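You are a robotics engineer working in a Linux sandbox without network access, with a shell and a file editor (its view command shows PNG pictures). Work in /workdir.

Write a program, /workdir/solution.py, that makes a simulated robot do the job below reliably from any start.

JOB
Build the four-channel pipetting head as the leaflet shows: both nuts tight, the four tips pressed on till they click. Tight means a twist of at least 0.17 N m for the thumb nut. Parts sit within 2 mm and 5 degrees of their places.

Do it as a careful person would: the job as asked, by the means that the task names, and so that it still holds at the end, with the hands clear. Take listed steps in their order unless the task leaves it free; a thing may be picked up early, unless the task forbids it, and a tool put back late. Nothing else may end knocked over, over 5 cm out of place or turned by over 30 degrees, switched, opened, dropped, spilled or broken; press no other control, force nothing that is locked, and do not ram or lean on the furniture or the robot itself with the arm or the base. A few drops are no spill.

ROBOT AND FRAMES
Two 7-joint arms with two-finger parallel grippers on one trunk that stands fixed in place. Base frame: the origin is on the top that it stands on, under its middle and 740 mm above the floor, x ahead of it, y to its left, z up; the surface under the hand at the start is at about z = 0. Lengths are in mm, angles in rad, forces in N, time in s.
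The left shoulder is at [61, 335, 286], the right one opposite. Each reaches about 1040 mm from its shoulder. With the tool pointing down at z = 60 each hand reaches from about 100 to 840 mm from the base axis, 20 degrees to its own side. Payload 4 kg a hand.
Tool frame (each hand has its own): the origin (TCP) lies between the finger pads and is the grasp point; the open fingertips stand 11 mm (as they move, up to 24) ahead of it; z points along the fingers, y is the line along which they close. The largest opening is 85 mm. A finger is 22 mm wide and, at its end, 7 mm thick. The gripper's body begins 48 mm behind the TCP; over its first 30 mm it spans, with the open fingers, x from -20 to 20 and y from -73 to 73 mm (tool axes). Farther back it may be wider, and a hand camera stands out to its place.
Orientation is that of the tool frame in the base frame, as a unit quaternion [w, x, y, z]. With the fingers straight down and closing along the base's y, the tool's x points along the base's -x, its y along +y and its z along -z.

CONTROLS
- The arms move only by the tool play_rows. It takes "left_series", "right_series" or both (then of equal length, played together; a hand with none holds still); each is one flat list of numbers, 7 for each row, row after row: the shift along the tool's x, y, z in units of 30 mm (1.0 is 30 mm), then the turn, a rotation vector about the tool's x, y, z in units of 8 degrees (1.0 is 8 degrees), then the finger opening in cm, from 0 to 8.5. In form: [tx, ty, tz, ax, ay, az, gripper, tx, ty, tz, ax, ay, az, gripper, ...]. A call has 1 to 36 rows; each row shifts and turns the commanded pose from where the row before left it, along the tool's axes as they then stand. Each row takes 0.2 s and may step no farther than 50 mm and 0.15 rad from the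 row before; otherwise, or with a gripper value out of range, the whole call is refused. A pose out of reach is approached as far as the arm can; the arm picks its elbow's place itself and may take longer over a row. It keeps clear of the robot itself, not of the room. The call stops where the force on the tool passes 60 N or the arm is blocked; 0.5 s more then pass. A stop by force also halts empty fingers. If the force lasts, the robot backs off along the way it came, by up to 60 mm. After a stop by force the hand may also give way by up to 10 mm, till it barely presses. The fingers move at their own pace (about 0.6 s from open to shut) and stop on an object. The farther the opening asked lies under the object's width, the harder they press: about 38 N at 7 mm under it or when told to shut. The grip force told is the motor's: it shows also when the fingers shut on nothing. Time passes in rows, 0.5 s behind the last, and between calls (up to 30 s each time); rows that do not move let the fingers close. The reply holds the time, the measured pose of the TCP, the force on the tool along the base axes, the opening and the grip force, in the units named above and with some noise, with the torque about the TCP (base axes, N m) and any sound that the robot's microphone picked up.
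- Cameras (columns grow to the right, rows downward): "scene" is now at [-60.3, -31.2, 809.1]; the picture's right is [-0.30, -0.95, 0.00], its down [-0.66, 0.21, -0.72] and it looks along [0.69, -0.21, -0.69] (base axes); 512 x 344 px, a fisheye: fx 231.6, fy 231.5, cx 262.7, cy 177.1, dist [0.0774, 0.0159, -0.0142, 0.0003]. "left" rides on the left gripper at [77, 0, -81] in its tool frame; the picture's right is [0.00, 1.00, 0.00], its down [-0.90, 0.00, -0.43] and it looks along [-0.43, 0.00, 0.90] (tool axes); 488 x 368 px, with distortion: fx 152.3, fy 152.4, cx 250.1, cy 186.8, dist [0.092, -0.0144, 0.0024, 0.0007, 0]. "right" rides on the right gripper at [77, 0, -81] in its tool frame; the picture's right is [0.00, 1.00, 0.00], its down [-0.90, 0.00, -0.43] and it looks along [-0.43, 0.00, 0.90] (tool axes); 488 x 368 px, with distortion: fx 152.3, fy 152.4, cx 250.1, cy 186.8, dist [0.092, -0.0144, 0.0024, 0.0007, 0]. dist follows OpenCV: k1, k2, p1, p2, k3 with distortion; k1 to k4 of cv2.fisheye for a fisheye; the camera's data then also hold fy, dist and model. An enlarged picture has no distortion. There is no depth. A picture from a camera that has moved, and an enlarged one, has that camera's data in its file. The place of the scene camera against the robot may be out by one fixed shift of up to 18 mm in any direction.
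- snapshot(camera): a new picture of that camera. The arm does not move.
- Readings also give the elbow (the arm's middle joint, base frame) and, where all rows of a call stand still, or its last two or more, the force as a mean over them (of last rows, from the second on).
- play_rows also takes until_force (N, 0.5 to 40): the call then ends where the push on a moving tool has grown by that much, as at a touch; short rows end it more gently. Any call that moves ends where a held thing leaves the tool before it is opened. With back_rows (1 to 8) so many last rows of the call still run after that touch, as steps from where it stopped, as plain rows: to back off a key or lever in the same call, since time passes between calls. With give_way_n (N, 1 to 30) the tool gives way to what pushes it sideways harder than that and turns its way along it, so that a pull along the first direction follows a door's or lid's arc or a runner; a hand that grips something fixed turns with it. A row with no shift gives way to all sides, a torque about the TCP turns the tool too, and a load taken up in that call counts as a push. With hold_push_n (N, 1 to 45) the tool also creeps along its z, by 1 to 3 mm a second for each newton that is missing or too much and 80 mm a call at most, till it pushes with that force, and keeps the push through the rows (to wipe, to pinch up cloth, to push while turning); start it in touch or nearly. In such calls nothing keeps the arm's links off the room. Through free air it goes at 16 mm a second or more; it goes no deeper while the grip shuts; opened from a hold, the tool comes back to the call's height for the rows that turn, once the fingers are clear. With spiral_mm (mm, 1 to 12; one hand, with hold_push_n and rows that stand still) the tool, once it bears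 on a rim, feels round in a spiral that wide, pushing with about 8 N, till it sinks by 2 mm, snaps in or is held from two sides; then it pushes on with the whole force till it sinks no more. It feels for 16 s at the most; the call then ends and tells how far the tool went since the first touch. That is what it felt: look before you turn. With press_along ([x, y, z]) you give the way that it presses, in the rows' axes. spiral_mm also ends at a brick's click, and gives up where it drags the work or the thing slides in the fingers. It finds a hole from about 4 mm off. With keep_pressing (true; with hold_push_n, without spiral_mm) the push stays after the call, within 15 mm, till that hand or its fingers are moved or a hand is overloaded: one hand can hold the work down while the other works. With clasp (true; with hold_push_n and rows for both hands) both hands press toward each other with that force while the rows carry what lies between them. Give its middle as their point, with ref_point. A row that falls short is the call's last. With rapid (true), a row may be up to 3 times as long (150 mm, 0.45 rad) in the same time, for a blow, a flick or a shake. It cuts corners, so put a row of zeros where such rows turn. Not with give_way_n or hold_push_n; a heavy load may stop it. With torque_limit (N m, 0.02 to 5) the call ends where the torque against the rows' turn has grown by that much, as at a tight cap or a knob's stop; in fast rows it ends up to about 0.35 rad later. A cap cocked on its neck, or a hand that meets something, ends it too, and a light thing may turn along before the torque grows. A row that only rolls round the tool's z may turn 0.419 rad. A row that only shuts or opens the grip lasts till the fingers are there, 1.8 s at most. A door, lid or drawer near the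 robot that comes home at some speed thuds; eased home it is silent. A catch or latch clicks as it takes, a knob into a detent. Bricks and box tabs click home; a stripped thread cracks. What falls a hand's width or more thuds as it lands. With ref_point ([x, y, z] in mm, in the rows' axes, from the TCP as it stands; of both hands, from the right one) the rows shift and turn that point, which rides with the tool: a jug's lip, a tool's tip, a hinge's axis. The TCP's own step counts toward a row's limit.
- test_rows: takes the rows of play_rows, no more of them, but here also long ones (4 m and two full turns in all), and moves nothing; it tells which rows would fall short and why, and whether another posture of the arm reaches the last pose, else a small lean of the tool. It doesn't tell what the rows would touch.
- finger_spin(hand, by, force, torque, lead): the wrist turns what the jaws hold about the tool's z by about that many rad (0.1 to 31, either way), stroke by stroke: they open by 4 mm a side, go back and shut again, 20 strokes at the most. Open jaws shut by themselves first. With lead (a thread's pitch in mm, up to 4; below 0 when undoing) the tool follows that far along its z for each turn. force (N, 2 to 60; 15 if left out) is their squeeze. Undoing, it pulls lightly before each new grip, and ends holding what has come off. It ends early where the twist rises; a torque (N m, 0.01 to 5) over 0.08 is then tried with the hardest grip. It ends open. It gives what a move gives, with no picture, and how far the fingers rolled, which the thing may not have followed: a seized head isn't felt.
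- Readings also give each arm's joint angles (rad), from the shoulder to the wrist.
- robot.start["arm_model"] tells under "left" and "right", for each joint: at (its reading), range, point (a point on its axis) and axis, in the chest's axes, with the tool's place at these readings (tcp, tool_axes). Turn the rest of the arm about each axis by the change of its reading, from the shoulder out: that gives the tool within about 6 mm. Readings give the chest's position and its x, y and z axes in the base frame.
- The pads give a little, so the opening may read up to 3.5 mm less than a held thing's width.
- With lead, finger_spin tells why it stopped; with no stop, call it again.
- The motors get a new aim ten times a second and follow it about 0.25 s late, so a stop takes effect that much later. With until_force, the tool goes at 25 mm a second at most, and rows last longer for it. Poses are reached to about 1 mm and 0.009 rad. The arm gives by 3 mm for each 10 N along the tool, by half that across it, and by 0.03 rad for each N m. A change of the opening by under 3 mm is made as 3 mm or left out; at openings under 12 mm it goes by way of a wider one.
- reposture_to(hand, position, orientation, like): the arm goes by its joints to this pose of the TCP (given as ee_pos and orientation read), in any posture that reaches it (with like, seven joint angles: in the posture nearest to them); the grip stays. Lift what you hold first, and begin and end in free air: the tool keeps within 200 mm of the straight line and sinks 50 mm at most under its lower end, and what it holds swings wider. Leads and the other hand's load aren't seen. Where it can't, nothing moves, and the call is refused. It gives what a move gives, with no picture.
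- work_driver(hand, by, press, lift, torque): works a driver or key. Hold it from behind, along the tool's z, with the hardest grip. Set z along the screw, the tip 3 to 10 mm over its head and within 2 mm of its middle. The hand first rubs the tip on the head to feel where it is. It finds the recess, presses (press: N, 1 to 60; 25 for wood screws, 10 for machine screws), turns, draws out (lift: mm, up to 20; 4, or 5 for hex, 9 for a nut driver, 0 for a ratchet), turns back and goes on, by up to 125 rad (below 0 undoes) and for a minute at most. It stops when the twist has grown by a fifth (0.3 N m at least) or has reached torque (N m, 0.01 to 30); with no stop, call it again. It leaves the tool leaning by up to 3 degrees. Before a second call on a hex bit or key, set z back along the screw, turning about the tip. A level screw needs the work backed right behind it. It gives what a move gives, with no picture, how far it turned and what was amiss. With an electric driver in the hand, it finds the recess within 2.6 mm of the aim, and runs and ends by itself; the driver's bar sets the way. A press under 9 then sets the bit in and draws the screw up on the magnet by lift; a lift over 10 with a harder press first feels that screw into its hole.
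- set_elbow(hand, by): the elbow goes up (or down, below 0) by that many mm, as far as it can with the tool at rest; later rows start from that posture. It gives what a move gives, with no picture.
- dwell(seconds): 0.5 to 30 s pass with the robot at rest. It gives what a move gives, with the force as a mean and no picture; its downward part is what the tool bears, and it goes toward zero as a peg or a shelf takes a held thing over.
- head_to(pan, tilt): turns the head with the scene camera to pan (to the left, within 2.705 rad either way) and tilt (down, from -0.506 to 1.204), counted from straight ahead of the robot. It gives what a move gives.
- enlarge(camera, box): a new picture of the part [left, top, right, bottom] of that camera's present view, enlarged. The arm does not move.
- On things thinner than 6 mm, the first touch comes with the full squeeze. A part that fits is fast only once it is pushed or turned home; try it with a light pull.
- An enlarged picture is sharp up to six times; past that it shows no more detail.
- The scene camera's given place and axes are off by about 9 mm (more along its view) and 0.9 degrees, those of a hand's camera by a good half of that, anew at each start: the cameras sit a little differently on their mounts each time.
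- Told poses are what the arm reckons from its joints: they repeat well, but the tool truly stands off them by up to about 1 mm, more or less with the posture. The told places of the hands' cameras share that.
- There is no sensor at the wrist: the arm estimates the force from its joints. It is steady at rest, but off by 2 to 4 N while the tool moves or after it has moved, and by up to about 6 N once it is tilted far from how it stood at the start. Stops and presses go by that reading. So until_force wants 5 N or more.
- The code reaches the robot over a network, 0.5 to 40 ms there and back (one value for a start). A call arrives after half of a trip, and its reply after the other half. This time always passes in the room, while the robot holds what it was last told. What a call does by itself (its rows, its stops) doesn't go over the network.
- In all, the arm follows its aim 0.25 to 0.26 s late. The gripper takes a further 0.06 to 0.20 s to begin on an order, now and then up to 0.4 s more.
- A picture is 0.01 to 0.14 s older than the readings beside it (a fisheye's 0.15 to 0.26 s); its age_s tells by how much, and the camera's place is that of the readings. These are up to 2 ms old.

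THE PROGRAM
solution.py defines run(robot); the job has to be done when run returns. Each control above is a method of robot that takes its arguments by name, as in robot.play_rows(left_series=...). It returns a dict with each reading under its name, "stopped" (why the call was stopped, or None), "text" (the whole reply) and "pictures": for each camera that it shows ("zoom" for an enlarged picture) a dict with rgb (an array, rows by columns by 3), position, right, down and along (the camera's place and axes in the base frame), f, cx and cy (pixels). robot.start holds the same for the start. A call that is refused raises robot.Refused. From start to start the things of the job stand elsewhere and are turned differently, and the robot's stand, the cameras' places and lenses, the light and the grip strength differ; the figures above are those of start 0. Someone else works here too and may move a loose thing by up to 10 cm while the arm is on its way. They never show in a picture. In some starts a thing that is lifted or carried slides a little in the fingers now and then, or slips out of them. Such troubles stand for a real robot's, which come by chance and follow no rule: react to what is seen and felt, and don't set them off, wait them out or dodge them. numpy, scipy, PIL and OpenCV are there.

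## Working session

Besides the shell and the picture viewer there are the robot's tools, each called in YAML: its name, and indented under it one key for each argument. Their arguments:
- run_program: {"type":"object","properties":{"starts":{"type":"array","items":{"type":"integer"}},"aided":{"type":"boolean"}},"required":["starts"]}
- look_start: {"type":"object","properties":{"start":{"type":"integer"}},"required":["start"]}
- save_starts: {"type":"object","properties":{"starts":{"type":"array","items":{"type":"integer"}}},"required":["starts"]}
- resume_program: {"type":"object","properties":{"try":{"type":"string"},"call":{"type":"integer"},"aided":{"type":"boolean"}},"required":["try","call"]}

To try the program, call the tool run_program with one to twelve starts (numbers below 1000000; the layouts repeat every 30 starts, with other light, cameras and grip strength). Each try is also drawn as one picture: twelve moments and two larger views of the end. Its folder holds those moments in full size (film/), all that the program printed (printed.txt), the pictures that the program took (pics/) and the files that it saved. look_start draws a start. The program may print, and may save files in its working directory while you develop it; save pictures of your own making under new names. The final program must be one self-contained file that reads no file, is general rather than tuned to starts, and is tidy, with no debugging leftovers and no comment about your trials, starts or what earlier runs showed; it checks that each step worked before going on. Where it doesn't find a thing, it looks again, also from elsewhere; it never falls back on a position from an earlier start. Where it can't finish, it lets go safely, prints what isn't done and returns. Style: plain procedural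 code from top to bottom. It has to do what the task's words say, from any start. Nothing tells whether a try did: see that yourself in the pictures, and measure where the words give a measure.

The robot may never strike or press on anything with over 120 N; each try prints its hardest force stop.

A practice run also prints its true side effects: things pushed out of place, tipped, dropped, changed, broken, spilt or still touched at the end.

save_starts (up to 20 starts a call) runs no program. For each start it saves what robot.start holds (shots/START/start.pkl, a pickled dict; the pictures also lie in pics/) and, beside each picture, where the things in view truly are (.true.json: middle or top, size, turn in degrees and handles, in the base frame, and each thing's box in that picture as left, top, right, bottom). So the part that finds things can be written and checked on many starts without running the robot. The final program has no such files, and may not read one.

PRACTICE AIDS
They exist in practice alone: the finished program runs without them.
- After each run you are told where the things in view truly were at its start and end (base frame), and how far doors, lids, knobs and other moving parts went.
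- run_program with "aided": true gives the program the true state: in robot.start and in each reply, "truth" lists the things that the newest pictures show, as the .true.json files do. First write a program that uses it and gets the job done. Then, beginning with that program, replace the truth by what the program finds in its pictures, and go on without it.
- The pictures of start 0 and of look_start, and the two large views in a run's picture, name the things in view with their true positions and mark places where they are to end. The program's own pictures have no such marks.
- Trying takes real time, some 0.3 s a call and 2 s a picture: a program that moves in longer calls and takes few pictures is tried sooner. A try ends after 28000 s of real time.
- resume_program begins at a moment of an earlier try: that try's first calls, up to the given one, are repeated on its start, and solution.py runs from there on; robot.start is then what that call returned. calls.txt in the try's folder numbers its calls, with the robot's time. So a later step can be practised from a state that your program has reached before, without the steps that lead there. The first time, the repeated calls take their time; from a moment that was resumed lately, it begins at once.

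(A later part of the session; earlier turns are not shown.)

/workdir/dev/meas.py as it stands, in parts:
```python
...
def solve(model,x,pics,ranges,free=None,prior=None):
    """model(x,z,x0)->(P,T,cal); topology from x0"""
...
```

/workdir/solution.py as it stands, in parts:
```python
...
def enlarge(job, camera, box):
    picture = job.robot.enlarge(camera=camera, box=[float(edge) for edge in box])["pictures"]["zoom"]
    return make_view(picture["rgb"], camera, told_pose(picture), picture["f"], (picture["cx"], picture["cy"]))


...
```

View /workdir/pics/m.png

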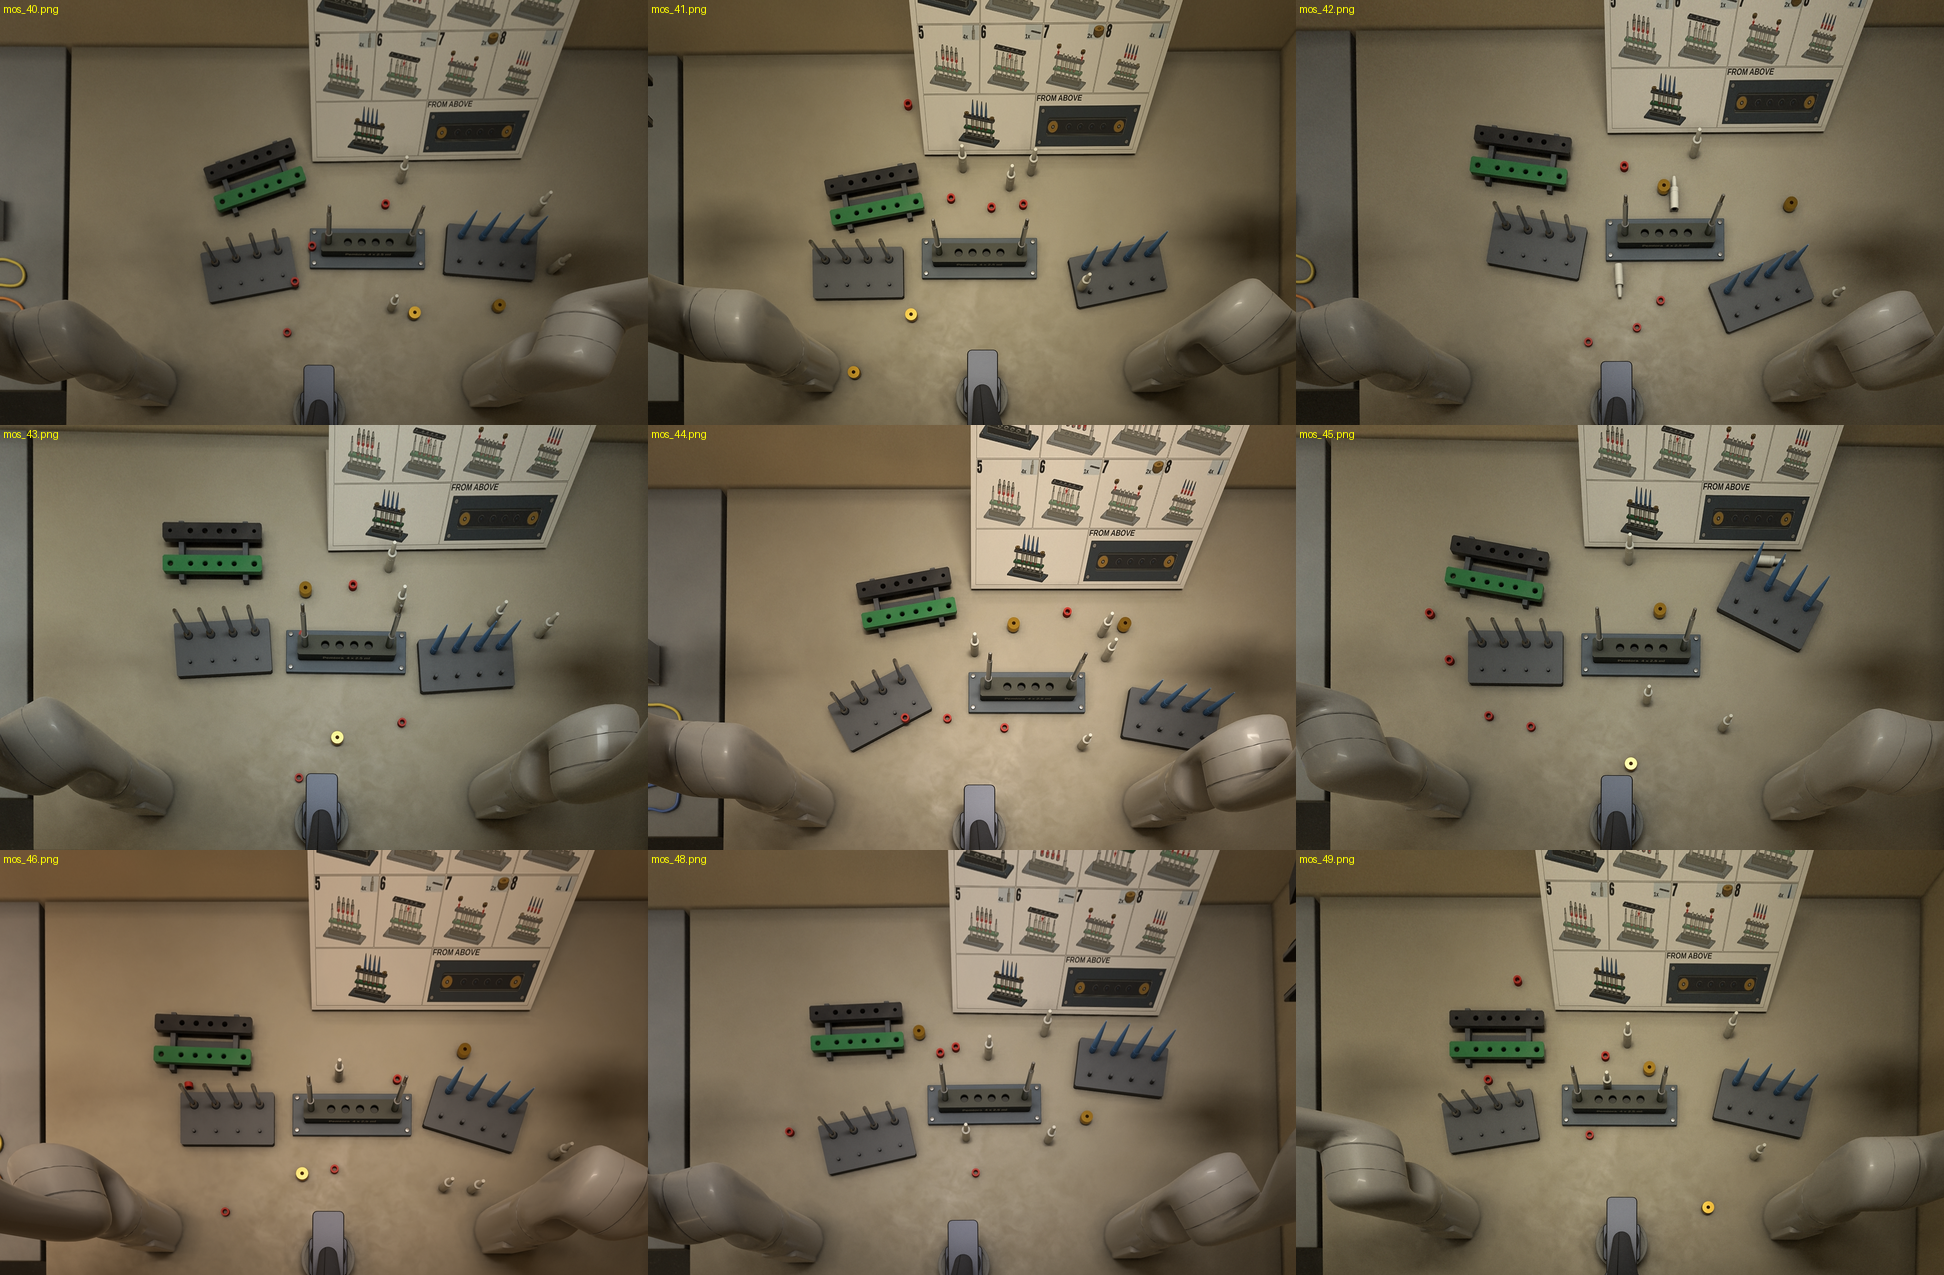

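```bash
cd /workdir
python3 - <<'E'
import cv2,numpy as np
np.set_printoptions(precision=2,suppress=True,linewidth=200)
def feat(n):
    im=cv2.imread(f'/workdir/pics/mos_{n}.png')[...,::-1]
    L=cv2.GaussianBlur(np.log(im.astype('f4')+12),(0,0),.8)
    ref=np.median(L[200:1000,250:1450].reshape(-1,3),axis=0)
    D=L-ref
    return im,np.dstack([D[...,0]-D[...,1],D[...,2]-D[...,1],D.mean(2)]),np.exp(ref)-12
im,F,ref=feat(0);print(ref)
for k,(u,v) in dict(ringtop=(792,392),ringside=(792,413),nut=(1170,436),nutside=(1160,449),nutglare=(1095,740),tip=(1240,570),tipside=(1231,586),guide=(550,405),clamp=(600,338),rack=(600,700),rack2=(1260,620),baseplate=(900,648),block=(830,600),blockside=(820,622),cyl=(927,748),cyl2=(1425,710),cyltop=(930,713),piston=(668,640),leaflet=(780,250),leafpic=(1170,225),wall=(400,20),wall2=(1500,20),shadow=(1580,670),arm=(1300,930),trunk=(848,950),table2=(250,200),table3=(900,900),stand=(580,375)).items(): print(k,im[v,u],F[v,u])
out=[]
for n in (0,41,46,5):
    im,F,ref=feat(n);print(n,ref)
    out.append(np.hstack([cv2.resize(np.clip(F[...,c]*s+128,0,255).astype('u1'),None,fx=.37,fy=.37,interpolation=cv2.INTER_AREA) for c,s in ((0,250),(1,250),(2,130))]))
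cv2.imwrite('/workdir/pics/m.png',np.vstack(out[1:]))
E
```

```text
[141.12 130.33 110.05]
ringtop [145  40  35] [ 1.06  0.04 -0.7 ]
ringside [72 24 18] [ 0.81 -0.06 -1.19]
nut [127  93  25] [ 0.21 -0.88 -0.53]
nutside [109  78  20] [ 0.22 -0.86 -0.67]
nutglare [222 175  57] [ 0.15 -0.83  0.05]
tip [33 52 72] [-0.42  0.42 -0.79]
tipside [28 43 58] [-0.38  0.41 -0.96]
guide [ 54 118  67] [-0.76 -0.34 -0.46]
clamp [52 50 49] [-0.05  0.12 -0.79]
rack [92 93 93] [-0.08  0.16 -0.28]
rack2 [89 91 91] [-0.09  0.16 -0.31]
baseplate [ 97 104 110] [-0.13  0.2  -0.18]
block [81 82 73] [-0.09  0.05 -0.42]
blockside [20 21 20] [-0.1   0.11 -1.45]
cyl [97 89 70] [ 0.01 -0.05 -0.36]
cyl2 [96 88 72] [ 0.   -0.03 -0.36]
cyltop [236 232 220] [-0.06  0.1   0.56]
piston [106  99  82] [-0.02 -0.   -0.26]
leaflet [195 185 169] [-0.02  0.07  0.34]
leafpic [49 53 54] [-0.14  0.16 -0.77]
wall [108  92  64] [ 0.07 -0.15 -0.35]
wall2 [88 75 52] [ 0.07 -0.15 -0.52]
shadow [62 52 36] [ 0.08 -0.13 -0.83]
arm [105  96  80] [ 0.01 -0.01 -0.28]
trunk [133 138 153] [-0.11  0.25  0.09]
table2 [124 113  92] [ 0.01 -0.03 -0.13]
table3 [164 154 136] [-0.02  0.04  0.16]
stand [93 89 80] [-0.03  0.06 -0.37]
0 [141.12 130.33 110.05]
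41 [131.41 117.66  89.21]
46 [141.69 118.17  89.98]
5 [100.95  94.98  79.52]
```

View /workdir/pics/m.png

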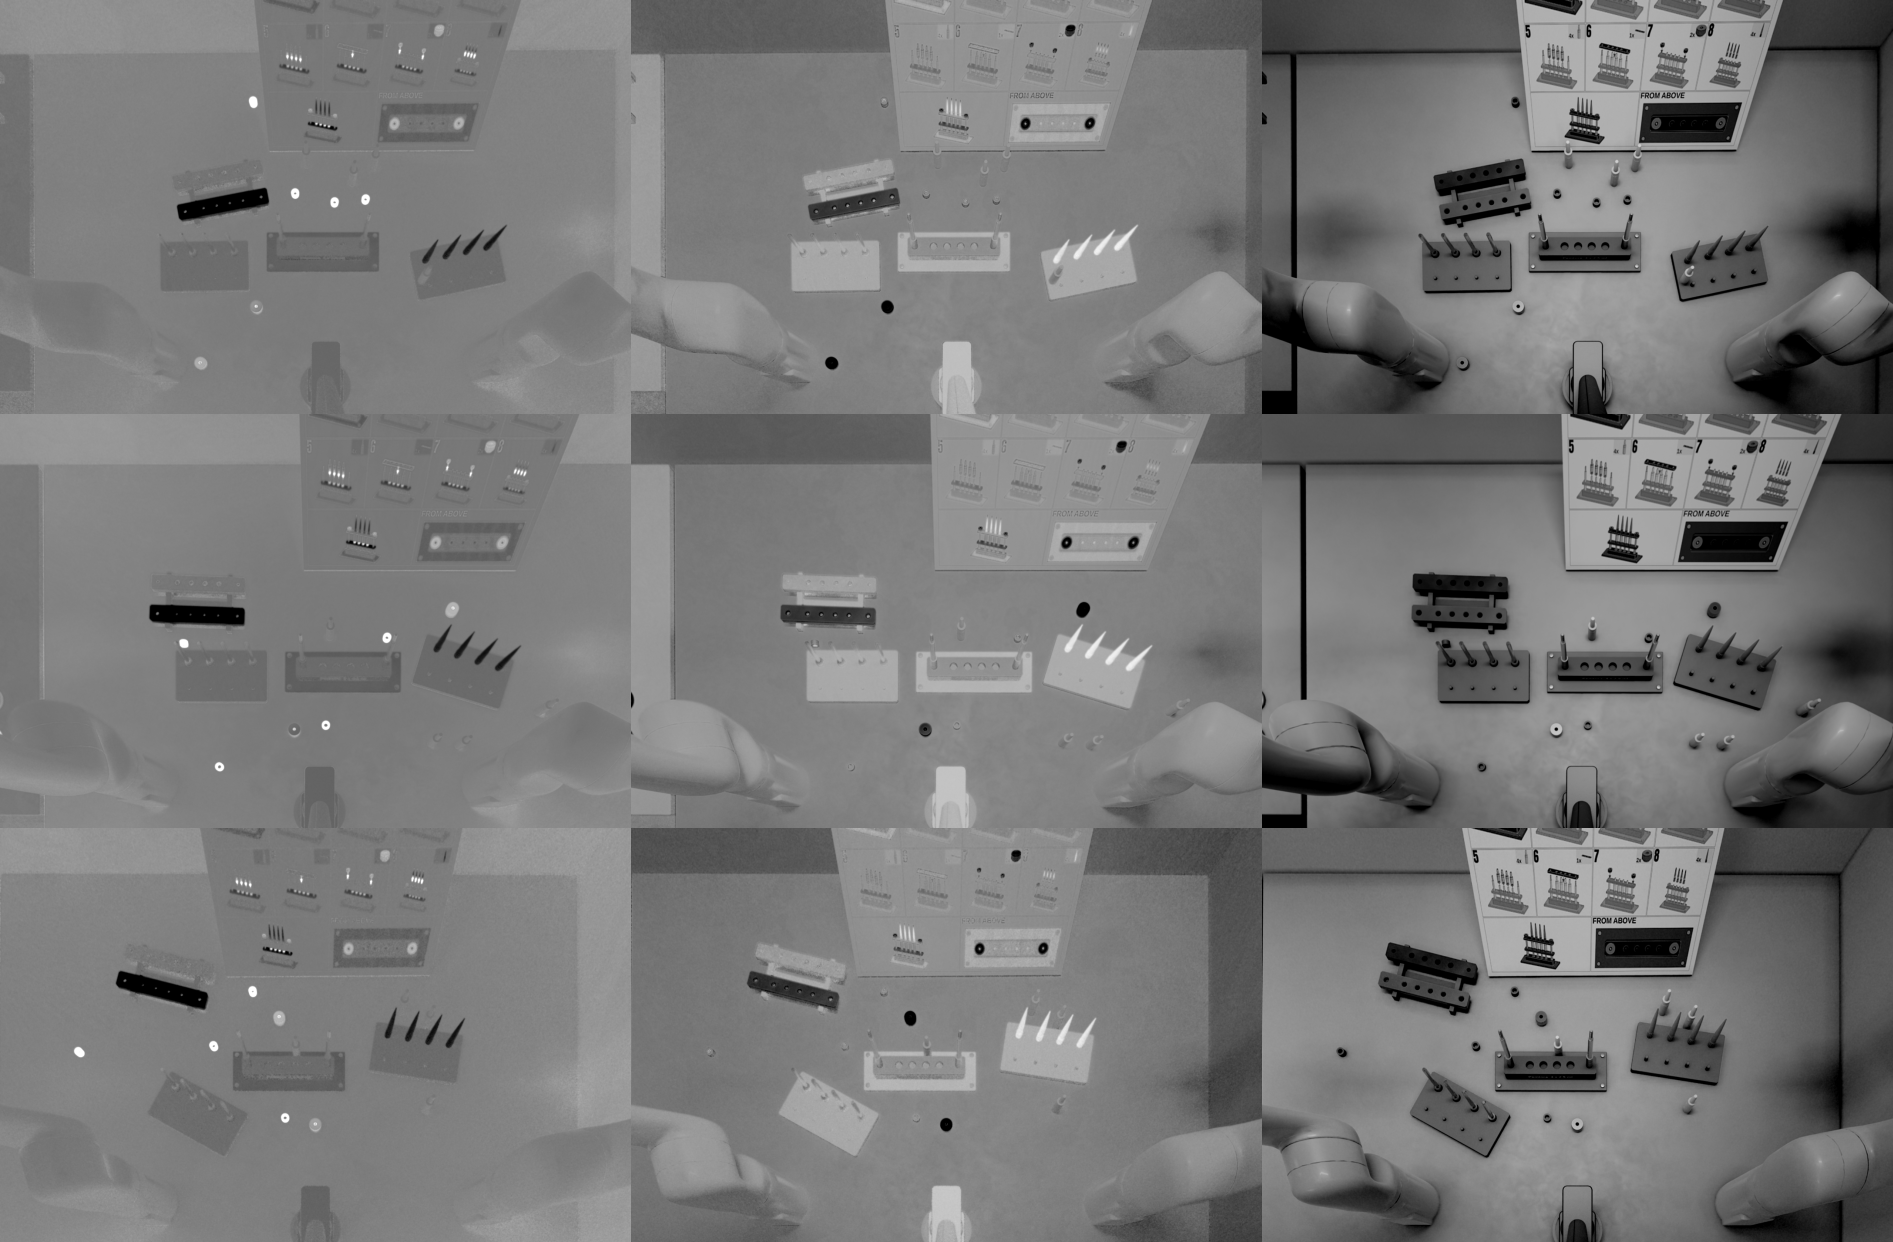

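```bash
cd /workdir && ls runs/013_start0/film | head -20
```

```text
00_0s.png
01_23s.png
02_46s.png
03_68s.png
04_85s.png
05_104s.png
06_132s.png
07_160s.png
08_190s.png
09_226s.png
10_343s.png
11_451s.png
```

View /workdir/runs/013_start0/film.png

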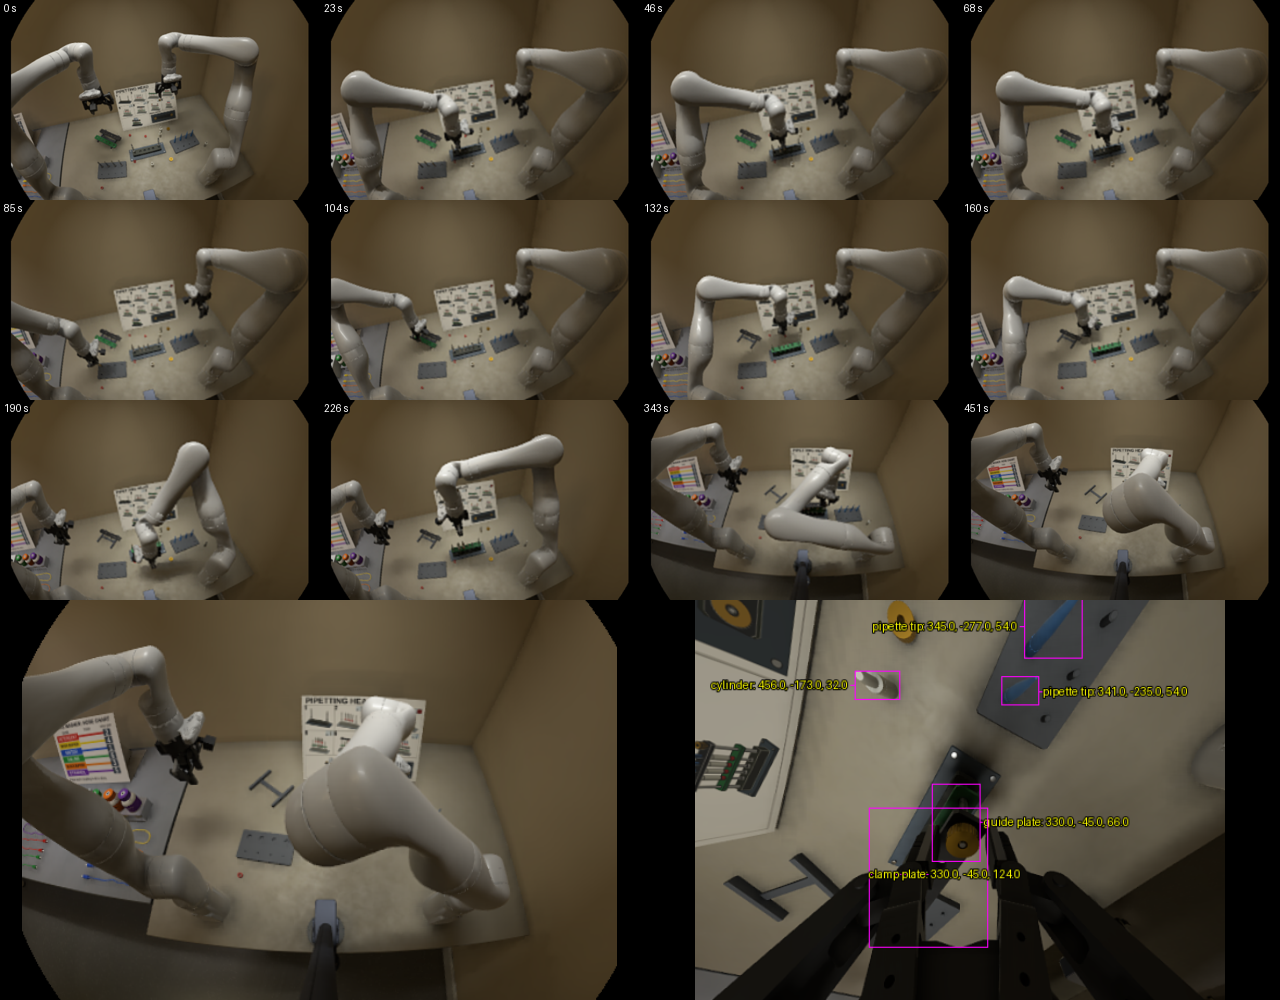

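```bash
cd /workdir && mkdir -p old && cp src/*.py old/ && rm src/*.py && cat > src/a_head.py <<'E'
"""Builds the four-channel pipetting head.

The scene camera finds the things, each hand's camera is calibrated on the head's foot, and then every part is
looked at from near by, gripped, checked in the hand, put in its place by feel and checked there.
Lengths are in mm, angles in rad, and poses are 4 x 4 matrices in the robot's base frame.
"""
from functools import lru_cache
from itertools import product
from types import SimpleNamespace

import cv2
import numpy as np
from scipy.spatial.transform import Rotation

HANDS = ("left", "right")
SIDE = {"left": 1, "right": -1}
UP = np.array([0.0, 0.0, 1.0])
SHOULDER = {hand: np.array([60.0, 330.0 * SIDE[hand], 286.0]) for hand in HANDS}
UPPER_ARM, FOREARM, WRIST_TO_TCP = 421.0, 314.0, 310.0

# The leaflet's steps: each kind of part, its places along the head's foot and the height at which it sits there.
CHANNELS = (-40.5, -13.5, 13.5, 40.5)
STUDS = (-78.0, 78.0)
PLACES = {"piston": CHANNELS, "guide": (0.0,), "ring": CHANNELS, "cylinder": CHANNELS, "clamp": (0.0,), "nut": STUDS,
          "tip": CHANNELS}
SEAT = {"piston": 20.0, "guide": 62.0, "ring": 70.0, "cylinder": 79.0, "clamp": 120.0, "nut": 128.0, "tip": 128.0}
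MOUTH = {"piston": 30.0, "guide": 141.5, "ring": 103.0, "cylinder": 103.0, "clamp": 142.5, "nut": 141.5, "tip": 142.5}
NAME = {"piston": "piston", "guide": "guide plate", "ring": "seal ring", "cylinder": "cylinder", "clamp": "clamp plate",
        "nut": "thumb nut", "tip": "tip"}
THREAD_PITCH, NUT_TORQUE = 1.0, 0.3

# Round parts as (radius, height) outlines, from the foot outward, up and in again.
PROFILE = {
    "piston": [(0, 0), (7, 0), (7, 16), (4, 16), (4, 80.5), (2.6, 83), (0, 83)],
    "ring": [(4.3, 0.8), (5, 0), (7.6, 0), (7.6, 9), (5, 9), (4.3, 8.2)],
    "cylinder": [(0, 32), (4.3, 32), (4.3, 1), (5.3, 0), (8, 0), (8, 41), (4.4, 41), (4.4, 55.5), (3, 63.3), (0, 63.3)],
    "nut": [(3, 0.9), (3.9, 0), (8, 0), (8, 4), (11.9, 4), (11.9, 14), (3.1, 14)],
    "tip": [(0, 16), (4.7, 16), (4.7, 0), (6.2, 0), (6.2, 16), (5.6, 16), (4.9, 42), (0.8, 84), (0, 84)],
}
PLATE_HOLES = {"guide": (5.6, 6.0), "clamp": (5.4, 3.8)}
RACK_PLACES = [(x, y) for x in (-63, -21, 21, 63) for y in (-25, 25)]
IN_RACK = {"piston": 4.0, "tip": 12.0}
ON_STAND = 14.0

# The room that things take, as rounded prisms: middle x and y, half length, half width, corner radius, foot, top.
SOLIDS = {
    "piston": [(0, 0, 0, 0, 7, 0, 16), (0, 0, 0, 0, 4, 16, 83)],
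    "ring": [(0, 0, 0, 0, 7.6, 0, 9)],
    "cylinder": [(0, 0, 0, 0, 8, 0, 41), (0, 0, 0, 0, 4.4, 41, 63.3)],
    "nut": [(0, 0, 0, 0, 12, 0, 14)],
    "tip": [(0, 0, 0, 0, 6.2, 0, 16), (0, 0, 0, 0, 5.4, 16, 50), (0, 0, 0, 0, 3, 50, 84)],
    "guide": [(0, 0, 92, 15, 0, 0, 8)],
    "clamp": [(0, 0, 92, 15, 0, 0, 8)],
    "base": [(0, 0, 115, 40, 0, 0, 8), (0, 0, 92, 18, 0, 8, 30), *[(x, 0, 0, 0, 6.3, 30, 62) for x in STUDS],
             *[(x, 0, 0, 0, 4.4, 62, 141.5) for x in STUDS]],
    "rack": [(0, 0, 90, 50, 0, 0, 12), *[(x, y, 0, 0, 3.5, 12, 24) for x, y in RACK_PLACES]],
    "stand": [(-60, 0, 5, 53, 0, 0, 14), (60, 0, 5, 53, 0, 0, 14), (0, 0, 60, 10, 0, 0, 6)],
    "leaflet": [(0, 148.5, 212, 150, 0, -120, 0)],
    "wall": [(0, 150, 700, 150, 0, 0, 900)],
    "table": [(0, 0, 1500, 1500, 0, -100, 0)],
    "robot": [(0, 0, 0, 0, 55, 0, 45), (0, 0, 0, 0, 30, 45, 700), (10, 0, 78, 24, 4, 105, 142),
              (60, 330, 0, 0, 52, 0, 345), (60, -330, 0, 0, 52, 0, 345)],
}
SUPPORTS = ("table", "base", "rack", "stand")

# Colours against the table's: ranges of log(red / green), log(blue / green) and log(brightness).
SLATE = ((-0.25, 0.1), (0.06, 0.32), (-3, 0.15))
TINT = {
    "piston": [((-0.2, 0.25), (-0.3, 0.25), (-3, 3))],
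    "cylinder": [((-0.15, 0.25), (-0.35, 0.06), (-1.3, 3)), ((-0.15, 0.2), (-0.3, 0.2), (-0.1, 3))],
    "ring": [((0.35, 3), (-0.5, 0.4), (-3, 3))],
    "nut": [((-0.25, 0.6), (-3, -0.33), (-3, 3)), ((-0.25, 0.2), (-3, 0.05), (0.4, 3))],
    "tip": [((-3, -0.18), (0.25, 3), (-3, 3))],
    "guide": [((-3, -0.3), (-3, 0.05), (-3, 3))],
    "clamp": [((-0.2, 0.15), (0.0, 0.32), (-3, -0.4))],
    "base": [SLATE],
    "rack": [SLATE],
    "leaflet": [((-0.15, 0.1), (0.0, 0.2), (0.0, 3))],
    "wall": [((0.0, 0.3), (-0.4, -0.08), (-3, 0.1))],
}


class Trouble(Exception):
    """A step went wrong; the job may try it again."""


# ---------------------------------------------------------------- geometry

def frame(position=(0, 0, 0), turn=(0, 0, 0)):
    pose = np.eye(4)
    pose[:3, :3] = Rotation.from_rotvec(turn).as_matrix()
    pose[:3, 3] = position
    return pose


def spin(angle):
    return frame(turn=(0, 0, angle))


def inverse(pose):
    back = np.eye(4)
    back[:3, :3] = pose[:3, :3].T
    back[:3, 3] = -pose[:3, 3] @ pose[:3, :3]
    return back


def apply(pose, points):
    return np.asarray(points, float) @ pose[:3, :3].T + pose[:3, 3]


def shifted(pose, by):
    moved = np.array(pose)
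    moved[..., :3, 3] += by
    return moved


def turn_of(pose):
    return Rotation.from_matrix(pose[:3, :3]).as_rotvec()


def size_of(vectors):
    return np.linalg.norm(vectors, axis=-1)


def unit(vectors):
    return vectors / (size_of(vectors)[..., None] + 1e-12)


def heading(vector):
    return np.arctan2(vector[1], vector[0])


def tilt_of(pose):
    return np.arccos(np.clip(pose[..., 2, 2], -1, 1))


def blend(start, end, share):
    pose = start @ frame(turn=share * turn_of(inverse(start) @ end))
    pose[:3, 3] = start[:3, 3] + share * (end[:3, 3] - start[:3, 3])
    return pose


def height_of(kind):
    return max(solid[6] for solid in SOLIDS[kind])


def middle_of(kind, pose):
    return apply(pose, height_of(kind) / 2 * UP)


def rim_of(solid, shrink=1.0):
    """Points round the foot and round the top of a solid."""
    x, y, length, width, radius, foot, top = solid
    angle = np.arange(16) * np.pi / 8
    out = np.column_stack([np.cos(angle), np.sin(angle)])
    flat = [x, y] + shrink * (out / np.abs(out).max(axis=1, keepdims=True) * [length, width] + out * radius)
    return np.vstack([np.column_stack([flat, np.full(16, z)]) for z in (foot, top)])


def add_thing(job, kind, pose, seen_by=None):
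    """Notes a thing. A loose one is noted with the camera that saw it, a fixed or mounted one without."""
    thing = SimpleNamespace(kind=kind, pose=pose, seen_by=seen_by, solids=SOLIDS[kind])
    job.things.append(thing)
    return thing


def forget(job, thing):
    job.things = [other for other in job.things if other is not thing]


def things_of(job, kind):
    return [thing for thing in job.things if thing.kind == kind]


E
cat > src/b_motion.py <<'E'
# ---------------------------------------------------------------- the arms and the room they need

def arm_shape(hand, position, pointing):
    """With the elbow up: the way from the shoulder to the wrist, and the forearm's direction."""
    reach = position - WRIST_TO_TCP * pointing - SHOULDER[hand]
    span = size_of(reach)
    bend = np.arccos(np.clip((span ** 2 - UPPER_ARM ** 2 - FOREARM ** 2) / (2 * UPPER_ARM * FOREARM), -1, 1))
    slope = np.arccos(reach[..., 2] / span) + np.arctan2(UPPER_ARM * np.sin(bend), FOREARM + UPPER_ARM * np.cos(bend))
    return reach, unit(reach * [1, 1, 0]) * np.sin(slope)[..., None] + UP * np.cos(slope)[..., None]


def roll_of(hand, poses):
    """The last joint's angle: 0 where the camera is on the outside of the wrist's bend."""
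    forearm = arm_shape(hand, poses[..., :3, 3], poses[..., :3, 2])[1]
    return np.arctan2((forearm * poses[..., :3, 1]).sum(-1), (forearm * poses[..., :3, 0]).sum(-1))


def tool_pose(hand, position, roll, pointing=-UP):
    position, pointing = np.array(position, float), unit(np.array(pointing, float))
    aside = unit(np.cross(pointing, arm_shape(hand, position, pointing)[1]))
    pose = np.eye(4)
    pose[:3] = np.column_stack([np.cross(aside, pointing), aside, pointing, position])
    return pose @ spin(-roll)


def strain(hand, poses):
    """How near the poses lie to the arm's limits: 0 where it is at ease, 1 or more where it cannot go."""
    pointing = poses[..., :3, 2]
    reach, forearm = arm_shape(hand, poses[..., :3, 3], pointing)
    kink = np.arccos(np.clip((forearm * pointing).sum(-1), -1, 1))
    twist = np.arccos(np.clip((unit(np.cross(forearm, pointing)) * unit(np.cross(UP, reach))).sum(-1), -1, 1))
    return np.max([0 * kink, (320 - size_of(reach)) / 65, (size_of(reach) - 620) / 100, (220 - size_of(reach[..., :2])) / 120,
                   (kink - 1.7) / 0.28, (0.6 - kink) / 0.35, (twist - 1.0) / 0.9,
                   (np.abs(roll_of(hand, poses)) - 1.7) / 1.0], axis=0)


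def fingertip(opening):
    return np.interp(opening, (16, 30, 45, 85), (24.2, 23.4, 22, 11))


@lru_cache(None)
def gripper_balls(opening):
    """The gripper and the wrist as balls (x, y, z, radius) in the tool frame."""
    inner, tip = opening / 2, fingertip(opening - 10)
    finger = [(x, inner + 3.2, z, 3.2) for x in (-7.8, -2.6, 2.6, 7.8) for z in np.linspace(tip - 3.2, -10, 6)]
    finger += [(x, inner + y, tip, 0) for x in (-11, 11) for y in (0, 6.5)]
    finger += [(x, inner + 13, z, 0) for x in (-8, 8) for z in np.linspace(tip - 7, -19, 6)]
    finger += [(0, inner + 6.5, z, 6.5) for z in np.linspace(tip - 12, -19, 4)]
    finger += [(0, inner + 6, -32, 15), (0, inner + 19, -32, 15), (0, inner + 22, -52, 20), (0, 50, -70, 21),
               (0, 25, -67, 20), (0, 20, -90, 27), (63, 30, -153, 23)]
    middle = [(0, 0, -67, 20), (0, 0, -120, 43), (0, 0, -155, 45), (-40, 0, -100, 23), (82, 0, -98, 25), (55, 0, -115, 20),
              (63, 0, -153, 23), *[(0, 0, z, 55) for z in (-200, -245, -290, -325)]]
    return np.vstack([finger, np.array(finger) * [1, -1, 1, 1], middle])


def part_balls(kind, hold):
    """A held part as balls in the tool frame."""
    if kind in PLATE_HOLES:
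        balls = np.array([(x, y, 4, 6) for x in np.linspace(-88, 88, 15) for y in (-10, 10)])
    else:
        balls = np.array([(0, 0, z, radius) for *_, radius, foot, top in SOLIDS[kind] for z in np.linspace(foot, top, 4)])
    return np.column_stack([apply(hold, balls[:, :3]), balls[:, 3]])


def arm_links(job, hand):
    """An arm as it stands, as things."""
    tool = measured(job, hand)
    joints = [SHOULDER[hand], np.array(job.reading[hand + "_elbow"]), apply(tool, -WRIST_TO_TCP * UP), tool[:3, 3]]
    links = []
    for start, end, radius in zip(joints, joints[1:], (65, 55, 80)):
        along = unit(end - start)
        pose = frame(start, unit(np.cross(UP, along)) * np.arccos(np.clip(along[2], -1, 1)))
        links.append(SimpleNamespace(kind="robot", pose=pose, seen_by=None,
                                     solids=[(0, 0, 0, 0, radius, -30, size_of(end - start) + 30)]))
    return links


def gaps(things, poses, balls):
    """For each pose the least gap between the balls and the flat supports, and between them and all else."""
    points = (np.einsum("nij,kj->nki", poses[:, :3, :3], balls[:, :3]) + poses[:, None, :3, 3]).reshape(-1, 3)
    radii = np.tile(balls[:, 3], len(poses))
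    low, high = points - radii[:, None] - 100, points + radii[:, None] + 100
    least = np.full((2, len(points)), 100.0)
    for thing in things:
        corners = apply(thing.pose, np.vstack([rim_of(solid) for solid in thing.solids]))
        near = np.flatnonzero(np.all((low < corners.max(axis=0)) & (high > corners.min(axis=0)), axis=1))
        local = apply(inverse(thing.pose), points[near])
        doubt = 25.0 if thing.kind == "wall" else 2.0 if thing.seen_by else 0.0
        for x, y, length, width, radius, foot, top in thing.solids:
            over = np.abs(local[:, :2] - [x, y]) - [length, width]
            side = size_of(np.maximum(over, 0)) + np.minimum(over.max(axis=1), 0) - radius - doubt
            end = np.maximum(foot - local[:, 2], local[:, 2] - top)
            gap = np.hypot(np.maximum(side, 0), np.maximum(end, 0)) + np.minimum(np.maximum(side, end), 0) - radii[near]
            group = int(thing.kind not in SUPPORTS or top > 15)
            least[group, near] = np.minimum(least[group, near], gap)
    return least.reshape(2, len(poses), -1).min(axis=2)


# ---------------------------------------------------------------- moving the hands

def measured(job, hand):
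    w, x, y, z = job.reading[hand + "_orientation"]
    return frame(job.reading[hand + "_ee_pos"], Rotation.from_quat([x, y, z, w]).as_rotvec())


def series(job, hand, path):
    rows, at = [], job.aim[hand]
    for pose in path:
        step = inverse(at) @ pose
        rows += [*(step[:3, 3] / 30), *(turn_of(step) / np.radians(8)), job.opening[hand] / 10]
        at = pose
    return {hand + "_series": [float(value) for value in rows]}


def play(job, hand, path, rest=0, **options):
    """Plays a row for each pose, then still rows. Tells why the robot stopped, or None."""
    path = list(path) + [path[-1] if len(path) else job.aim[hand]] * rest
    for first in range(0, len(path), 36):
        part = path[first:first + 36]
        job.reading = job.robot.play_rows(**series(job, hand, part), **options)
        job.aim[hand] = part[-1]
        if job.reading["stopped"] or options.keys() & {"hold_push_n", "give_way_n"}:
            job.aim[hand] = measured(job, hand)
            return job.reading["stopped"]
    return None


def steps(start, end, step):
    """Poses along a straight way, in even steps."""
    count = int(np.ceil(max(size_of(end[:3, 3] - start[:3, 3]) / step, size_of(turn_of(inverse(start) @ end)) / 0.05, 0.1)))
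    return [blend(start, end, (index + 1) / count) for index in range(count)]


def swing(hand, start, end, step=36.0, turn=0.11):
    """Poses along a straight way, gently begun and ended, on which the last joint turns evenly."""
    first, last = [np.array([*pose[:3, 3], *pose[:3, 2], roll_of(hand, pose)]) for pose in (start, end)]
    shares = np.linspace(0, 1, 13)
    marks = [tool_pose(hand, at[:3], at[6], at[3:6]) for at in first + shares[:, None] * (last - first)]
    effort = np.cumsum([0] + [max(size_of(move[:3, 3]) / step, size_of(turn_of(move)) / turn, 1e-3)
                              for move in (inverse(one) @ other for one, other in zip(marks, marks[1:]))])
    paces = np.cumsum([0.4, *[1] * int(effort[-1]), 0.6, *[0.25] * int(effort[-1] > 0.5)])
    shares = np.interp(paces / paces[-1] * effort[-1], effort, shares)
    return [tool_pose(hand, at[:3], at[6], at[3:6]) for at in first + shares[:, None] * (last - first)]


def move(job, hand, path, rest=0):
    """Goes along a path through free air and checks that the hand has arrived."""
    stopped = play(job, hand, path, rest)
    for _ in range(3):
        off = inverse(path[-1]) @ measured(job, hand)
        if not stopped and size_of(off[:3, 3]) < 3 and size_of(turn_of(off)) < 0.03:
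            job.aim[hand] = blend(path[-1], measured(job, hand), 0.4 if rest else 0.0)
            return
        stopped = stopped or play(job, hand, [], 3)
    job.aim[hand] = measured(job, hand)
    raise Trouble(f"the {hand} hand did not get to {np.round(path[-1][:3, 3])} ({stopped or 'out of reach'})")


def feel_toward(job, hand, goal, force, step=3.0):
    """Goes slowly toward the goal till it touches something. Tells how far short of it the hand has stayed."""
    if size_of(goal[:3, 3] - job.aim[hand][:3, 3]) > 0.2:
        play(job, hand, steps(job.aim[hand], goal, step), until_force=force)
    return size_of(goal[:3, 3] - measured(job, hand)[:3, 3])


def set_fingers(job, hand, opening):
    job.opening[hand] = opening
    play(job, hand, [], 3)
    return job.reading[hand + "_opening"]


def other_hand(hand):
    return HANDS[1 - HANDS.index(hand)]


def route(job, hand, start, goal, load=None):
    """The lowest way that goes up, across and down with room to spare, or None."""
    balls = gripper_balls(job.opening[hand])
    balls = balls if load is None else np.vstack([balls, load])
    things = job.things + arm_links(job, other_hand(hand))
    room = min(20.0, *(gaps(things, np.array([start, goal]), balls).min(axis=0) + 12))
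    if size_of(goal[:3, 3] - start[:3, 3]) < 130 and roll_of(hand, start) - roll_of(hand, goal) < 0.5:
        room = min(room, *(gaps(things, np.array([start, goal]), balls).min(axis=0) - 2))
    for height in range(int(min(start[2, 3], goal[2, 3])), 460, 25):
        corners = [start, *[shifted(pose, max(0, height - pose[2, 3]) * UP) for pose in (start, goal)], goal]
        across = np.array([corners[1], *swing(hand, corners[1], corners[2], 14.0, 0.08)])
        if strain(hand, across).max() < 1.08 and gaps(things, across, balls).min() > max(room, 1.0):
            return [pose for one, other in zip(corners, corners[1:]) if not np.allclose(one, other, atol=1e-3)
                    for pose in swing(hand, one, other)] or [goal]
    return None


def in_reach(job, hand, path):
    """Asks the robot whether it can follow the path, for the sake of its joints and of its own body."""
    marks = path[::-1][::int(np.ceil(len(path) / 36))][::-1]
    try:
        return "would fall short" not in job.robot.test_rows(**series(job, hand, marks))["text"]
    except job.robot.Refused:
        return True


def raise_elbow(job, hand):
    """Brings an elbow that has drifted aside back over the line from the shoulder to the wrist."""
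    tool = measured(job, hand)
    aside = unit(np.cross(UP, arm_shape(hand, tool[:3, 3], tool[:3, 2])[0]))
    if abs((job.reading[hand + "_elbow"] - SHOULDER[hand]) @ aside) > 90:
        job.reading = job.robot.set_elbow(hand=hand, by=200)
        job.aim[hand] = measured(job, hand)


def travel(job, hand, goal, load=None, rest=3):
    park(job, other_hand(hand))
    raise_elbow(job, hand)
    path = route(job, hand, job.aim[hand], goal, load)
    if path is None:
        raise Trouble(f"the {hand} hand has no free way to {np.round(goal[:3, 3])}")
    move(job, hand, path, rest)


def parking_pose(hand):
    return tool_pose(hand, (380, 330 * SIDE[hand], 480), 0, (0.5, 0, -0.87))


def park(job, hand):
    if size_of(job.aim[hand][:3, 3] - parking_pose(hand)[:3, 3]) > 20:
        raise_elbow(job, hand)
        path = route(job, hand, job.aim[hand], parking_pose(hand))
        if path is None:
            raise Trouble(f"the {hand} hand has no free way back")
        move(job, hand, path)


def unwind(job, hand):
    """Takes an arm from whatever posture it is in to its parking pose, with the elbow up."""
    play(job, hand, steps(job.aim[hand], shifted(job.aim[hand], max(0, 390 - job.aim[hand][2, 3]) * UP), 20))
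    goal = parking_pose(hand)
    x, y, z, w = Rotation.from_matrix(goal[:3, :3]).as_quat()
    job.reading = job.robot.reposture_to(hand=hand, position=goal[:3, 3].tolist(), like=[0, -0.3, 0, 1.7, 0, 1.2, 0],
                                         orientation=[float(part) for part in (w, x, y, z)])
    job.aim[hand] = measured(job, hand)


E
cat > src/c_vision.py <<'E'
# ---------------------------------------------------------------- pictures

def make_view(rgb, camera, told, f, centre):
    """A pinhole picture; told is the camera's pose as the robot reckons it."""
    light = cv2.GaussianBlur(np.log(rgb.astype(np.float32) + 12), (0, 0), 0.8)
    return SimpleNamespace(rgb=rgb, light=light, camera=camera, told=told, f=f, centre=np.array(centre, float),
                           hidden=np.zeros(rgb.shape[:2], np.uint8), maps={}, masked={})


def told_pose(picture):
    pose = np.eye(4)
    pose[:3] = np.transpose([picture[key] for key in ("right", "down", "along", "position")])
    return frame(pose[:3, 3], turn_of(pose))


def camera_pose(job, view):
    return view.told @ job.correction[view.camera]


def project(job, view, points):
    local = apply(inverse(camera_pose(job, view)), points)
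    return local[..., :2] / np.maximum(local[..., 2:], 1.0) * view.f + view.centre


def point_seen(job, view, pixel, height):
    """The point at this height that a pixel shows."""
    camera = camera_pose(job, view)
    ray = camera[:3, :3] @ [*(pixel - view.centre), view.f]
    return camera[:3, 3] + ray * (height - camera[2, 3]) / ray[2]


def pixel_size(job, view, point):
    return max(apply(inverse(camera_pose(job, view)), point)[2], 20.0) / view.f


def lens_matrix(f, fy, centre):
    return np.array([[f, 0, centre[0]], [0, fy, centre[1]], [0, 0, 1]])


def look_at(job, camera, point, width):
    """An enlarged picture, about so many mm wide around the point."""
    lens = job.lens[camera]
    eye = told_pose(lens) if camera == "scene" else measured(job, camera) @ job.mount[camera] @ job.correction[camera]
    local = np.maximum(apply(inverse(eye), point), [-np.inf, -np.inf, 20.0])
    model = cv2.fisheye if lens.get("model") == "fisheye" else cv2
    pixel = model.projectPoints(local.reshape(1, 1, 3), np.zeros(3), np.zeros(3),
                                lens_matrix(lens["f"], lens.get("fy", lens["f"]), (lens["cx"], lens["cy"])),
                                np.array(lens.get("dist", [0] * 4), float))[0].ravel()
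    size = np.array(lens["rgb"].shape[1::-1])
    half = np.clip(width / 2 * lens["f"] / size_of(local), size[0] / 14, size[1] / 2 - 1)
    pixel = np.clip(pixel, half, size - half)
    box = [float(edge) for edge in (*(pixel - half), *(pixel + half))]
    picture = job.robot.enlarge(camera=camera, box=box)["pictures"]["zoom"]
    return make_view(picture["rgb"], camera, told_pose(picture), picture["f"], (picture["cx"], picture["cy"]))


def stitch(tiles):
    """Joins the scene camera's pictures into one that looks straight down on the table."""
    told = frame(tiles[0].told[:3, 3], np.pi * unit(np.array([1.0, -1.0, 0.0])))
    scale, size = 0.75, (1840, 1200)
    f, centre = told[2, 3] / scale, (np.array([690, 820]) - told[1::-1, 3]) / scale
    total, weight = np.zeros((*size[::-1], 3), np.float32), np.full(size[::-1], 1e-6, np.float32)
    for tile in tiles:
        warp = lens_matrix(f, f, centre) @ (inverse(told) @ tile.told)[:3, :3] @ np.linalg.inv(
            lens_matrix(tile.f, tile.f, tile.centre))
        share = cv2.warpPerspective(np.outer(*map(np.bartlett, tile.rgb.shape[:2])).astype(np.float32) ** 2, warp, size)
        total += share[..., None] * cv2.warpPerspective(tile.rgb, warp, size, None, cv2.INTER_CUBIC, cv2.BORDER_REPLICATE)
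        weight += share
    return make_view((total / weight[..., None]).round().astype(np.uint8), "scene", told, f, centre)


def overview(job):
    for hand in HANDS:
        park(job, hand)
    return stitch([look_at(job, "scene", (x, y, 0), 370) for x in (50, 350, 650) for y in (-560, -290, 0, 290, 560)])


def note_table_colour(job, view):
    rows, columns = view.hidden.shape
    job.table_colour[view.camera] = np.median(view.light[rows // 7:-rows // 7:4, columns // 7:-columns // 7:4], axis=(0, 1))


def hide(job, view, thing):
    """Takes a known thing out of the picture; what lies flat stays in it, since parts may stand on it."""
    for solid in thing.solids:
        if thing.kind not in SUPPORTS or solid[6] > 30:
            corners = apply(thing.pose, rim_of(solid))
            hull = cv2.convexHull(np.clip(project(job, view, corners), -3e4, 3e4).astype(np.int32))
            cv2.fillConvexPoly(view.hidden, hull, 1)
            cv2.polylines(view.hidden, [hull], True, 1, 6)
    view.masked = {}


# ---------------------------------------------------------------- outlines
# An outline is an array of rows (point, tangent, shade). Shade 1 means that the picture is darker to the tangent's
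# left, seen from above; 0 that either side may be.

def circle(centre, radius, gap, shade=0):
    count = max(4, int(2 * np.pi * radius / gap))
    angle = np.arange(count) * 2 * np.pi / count
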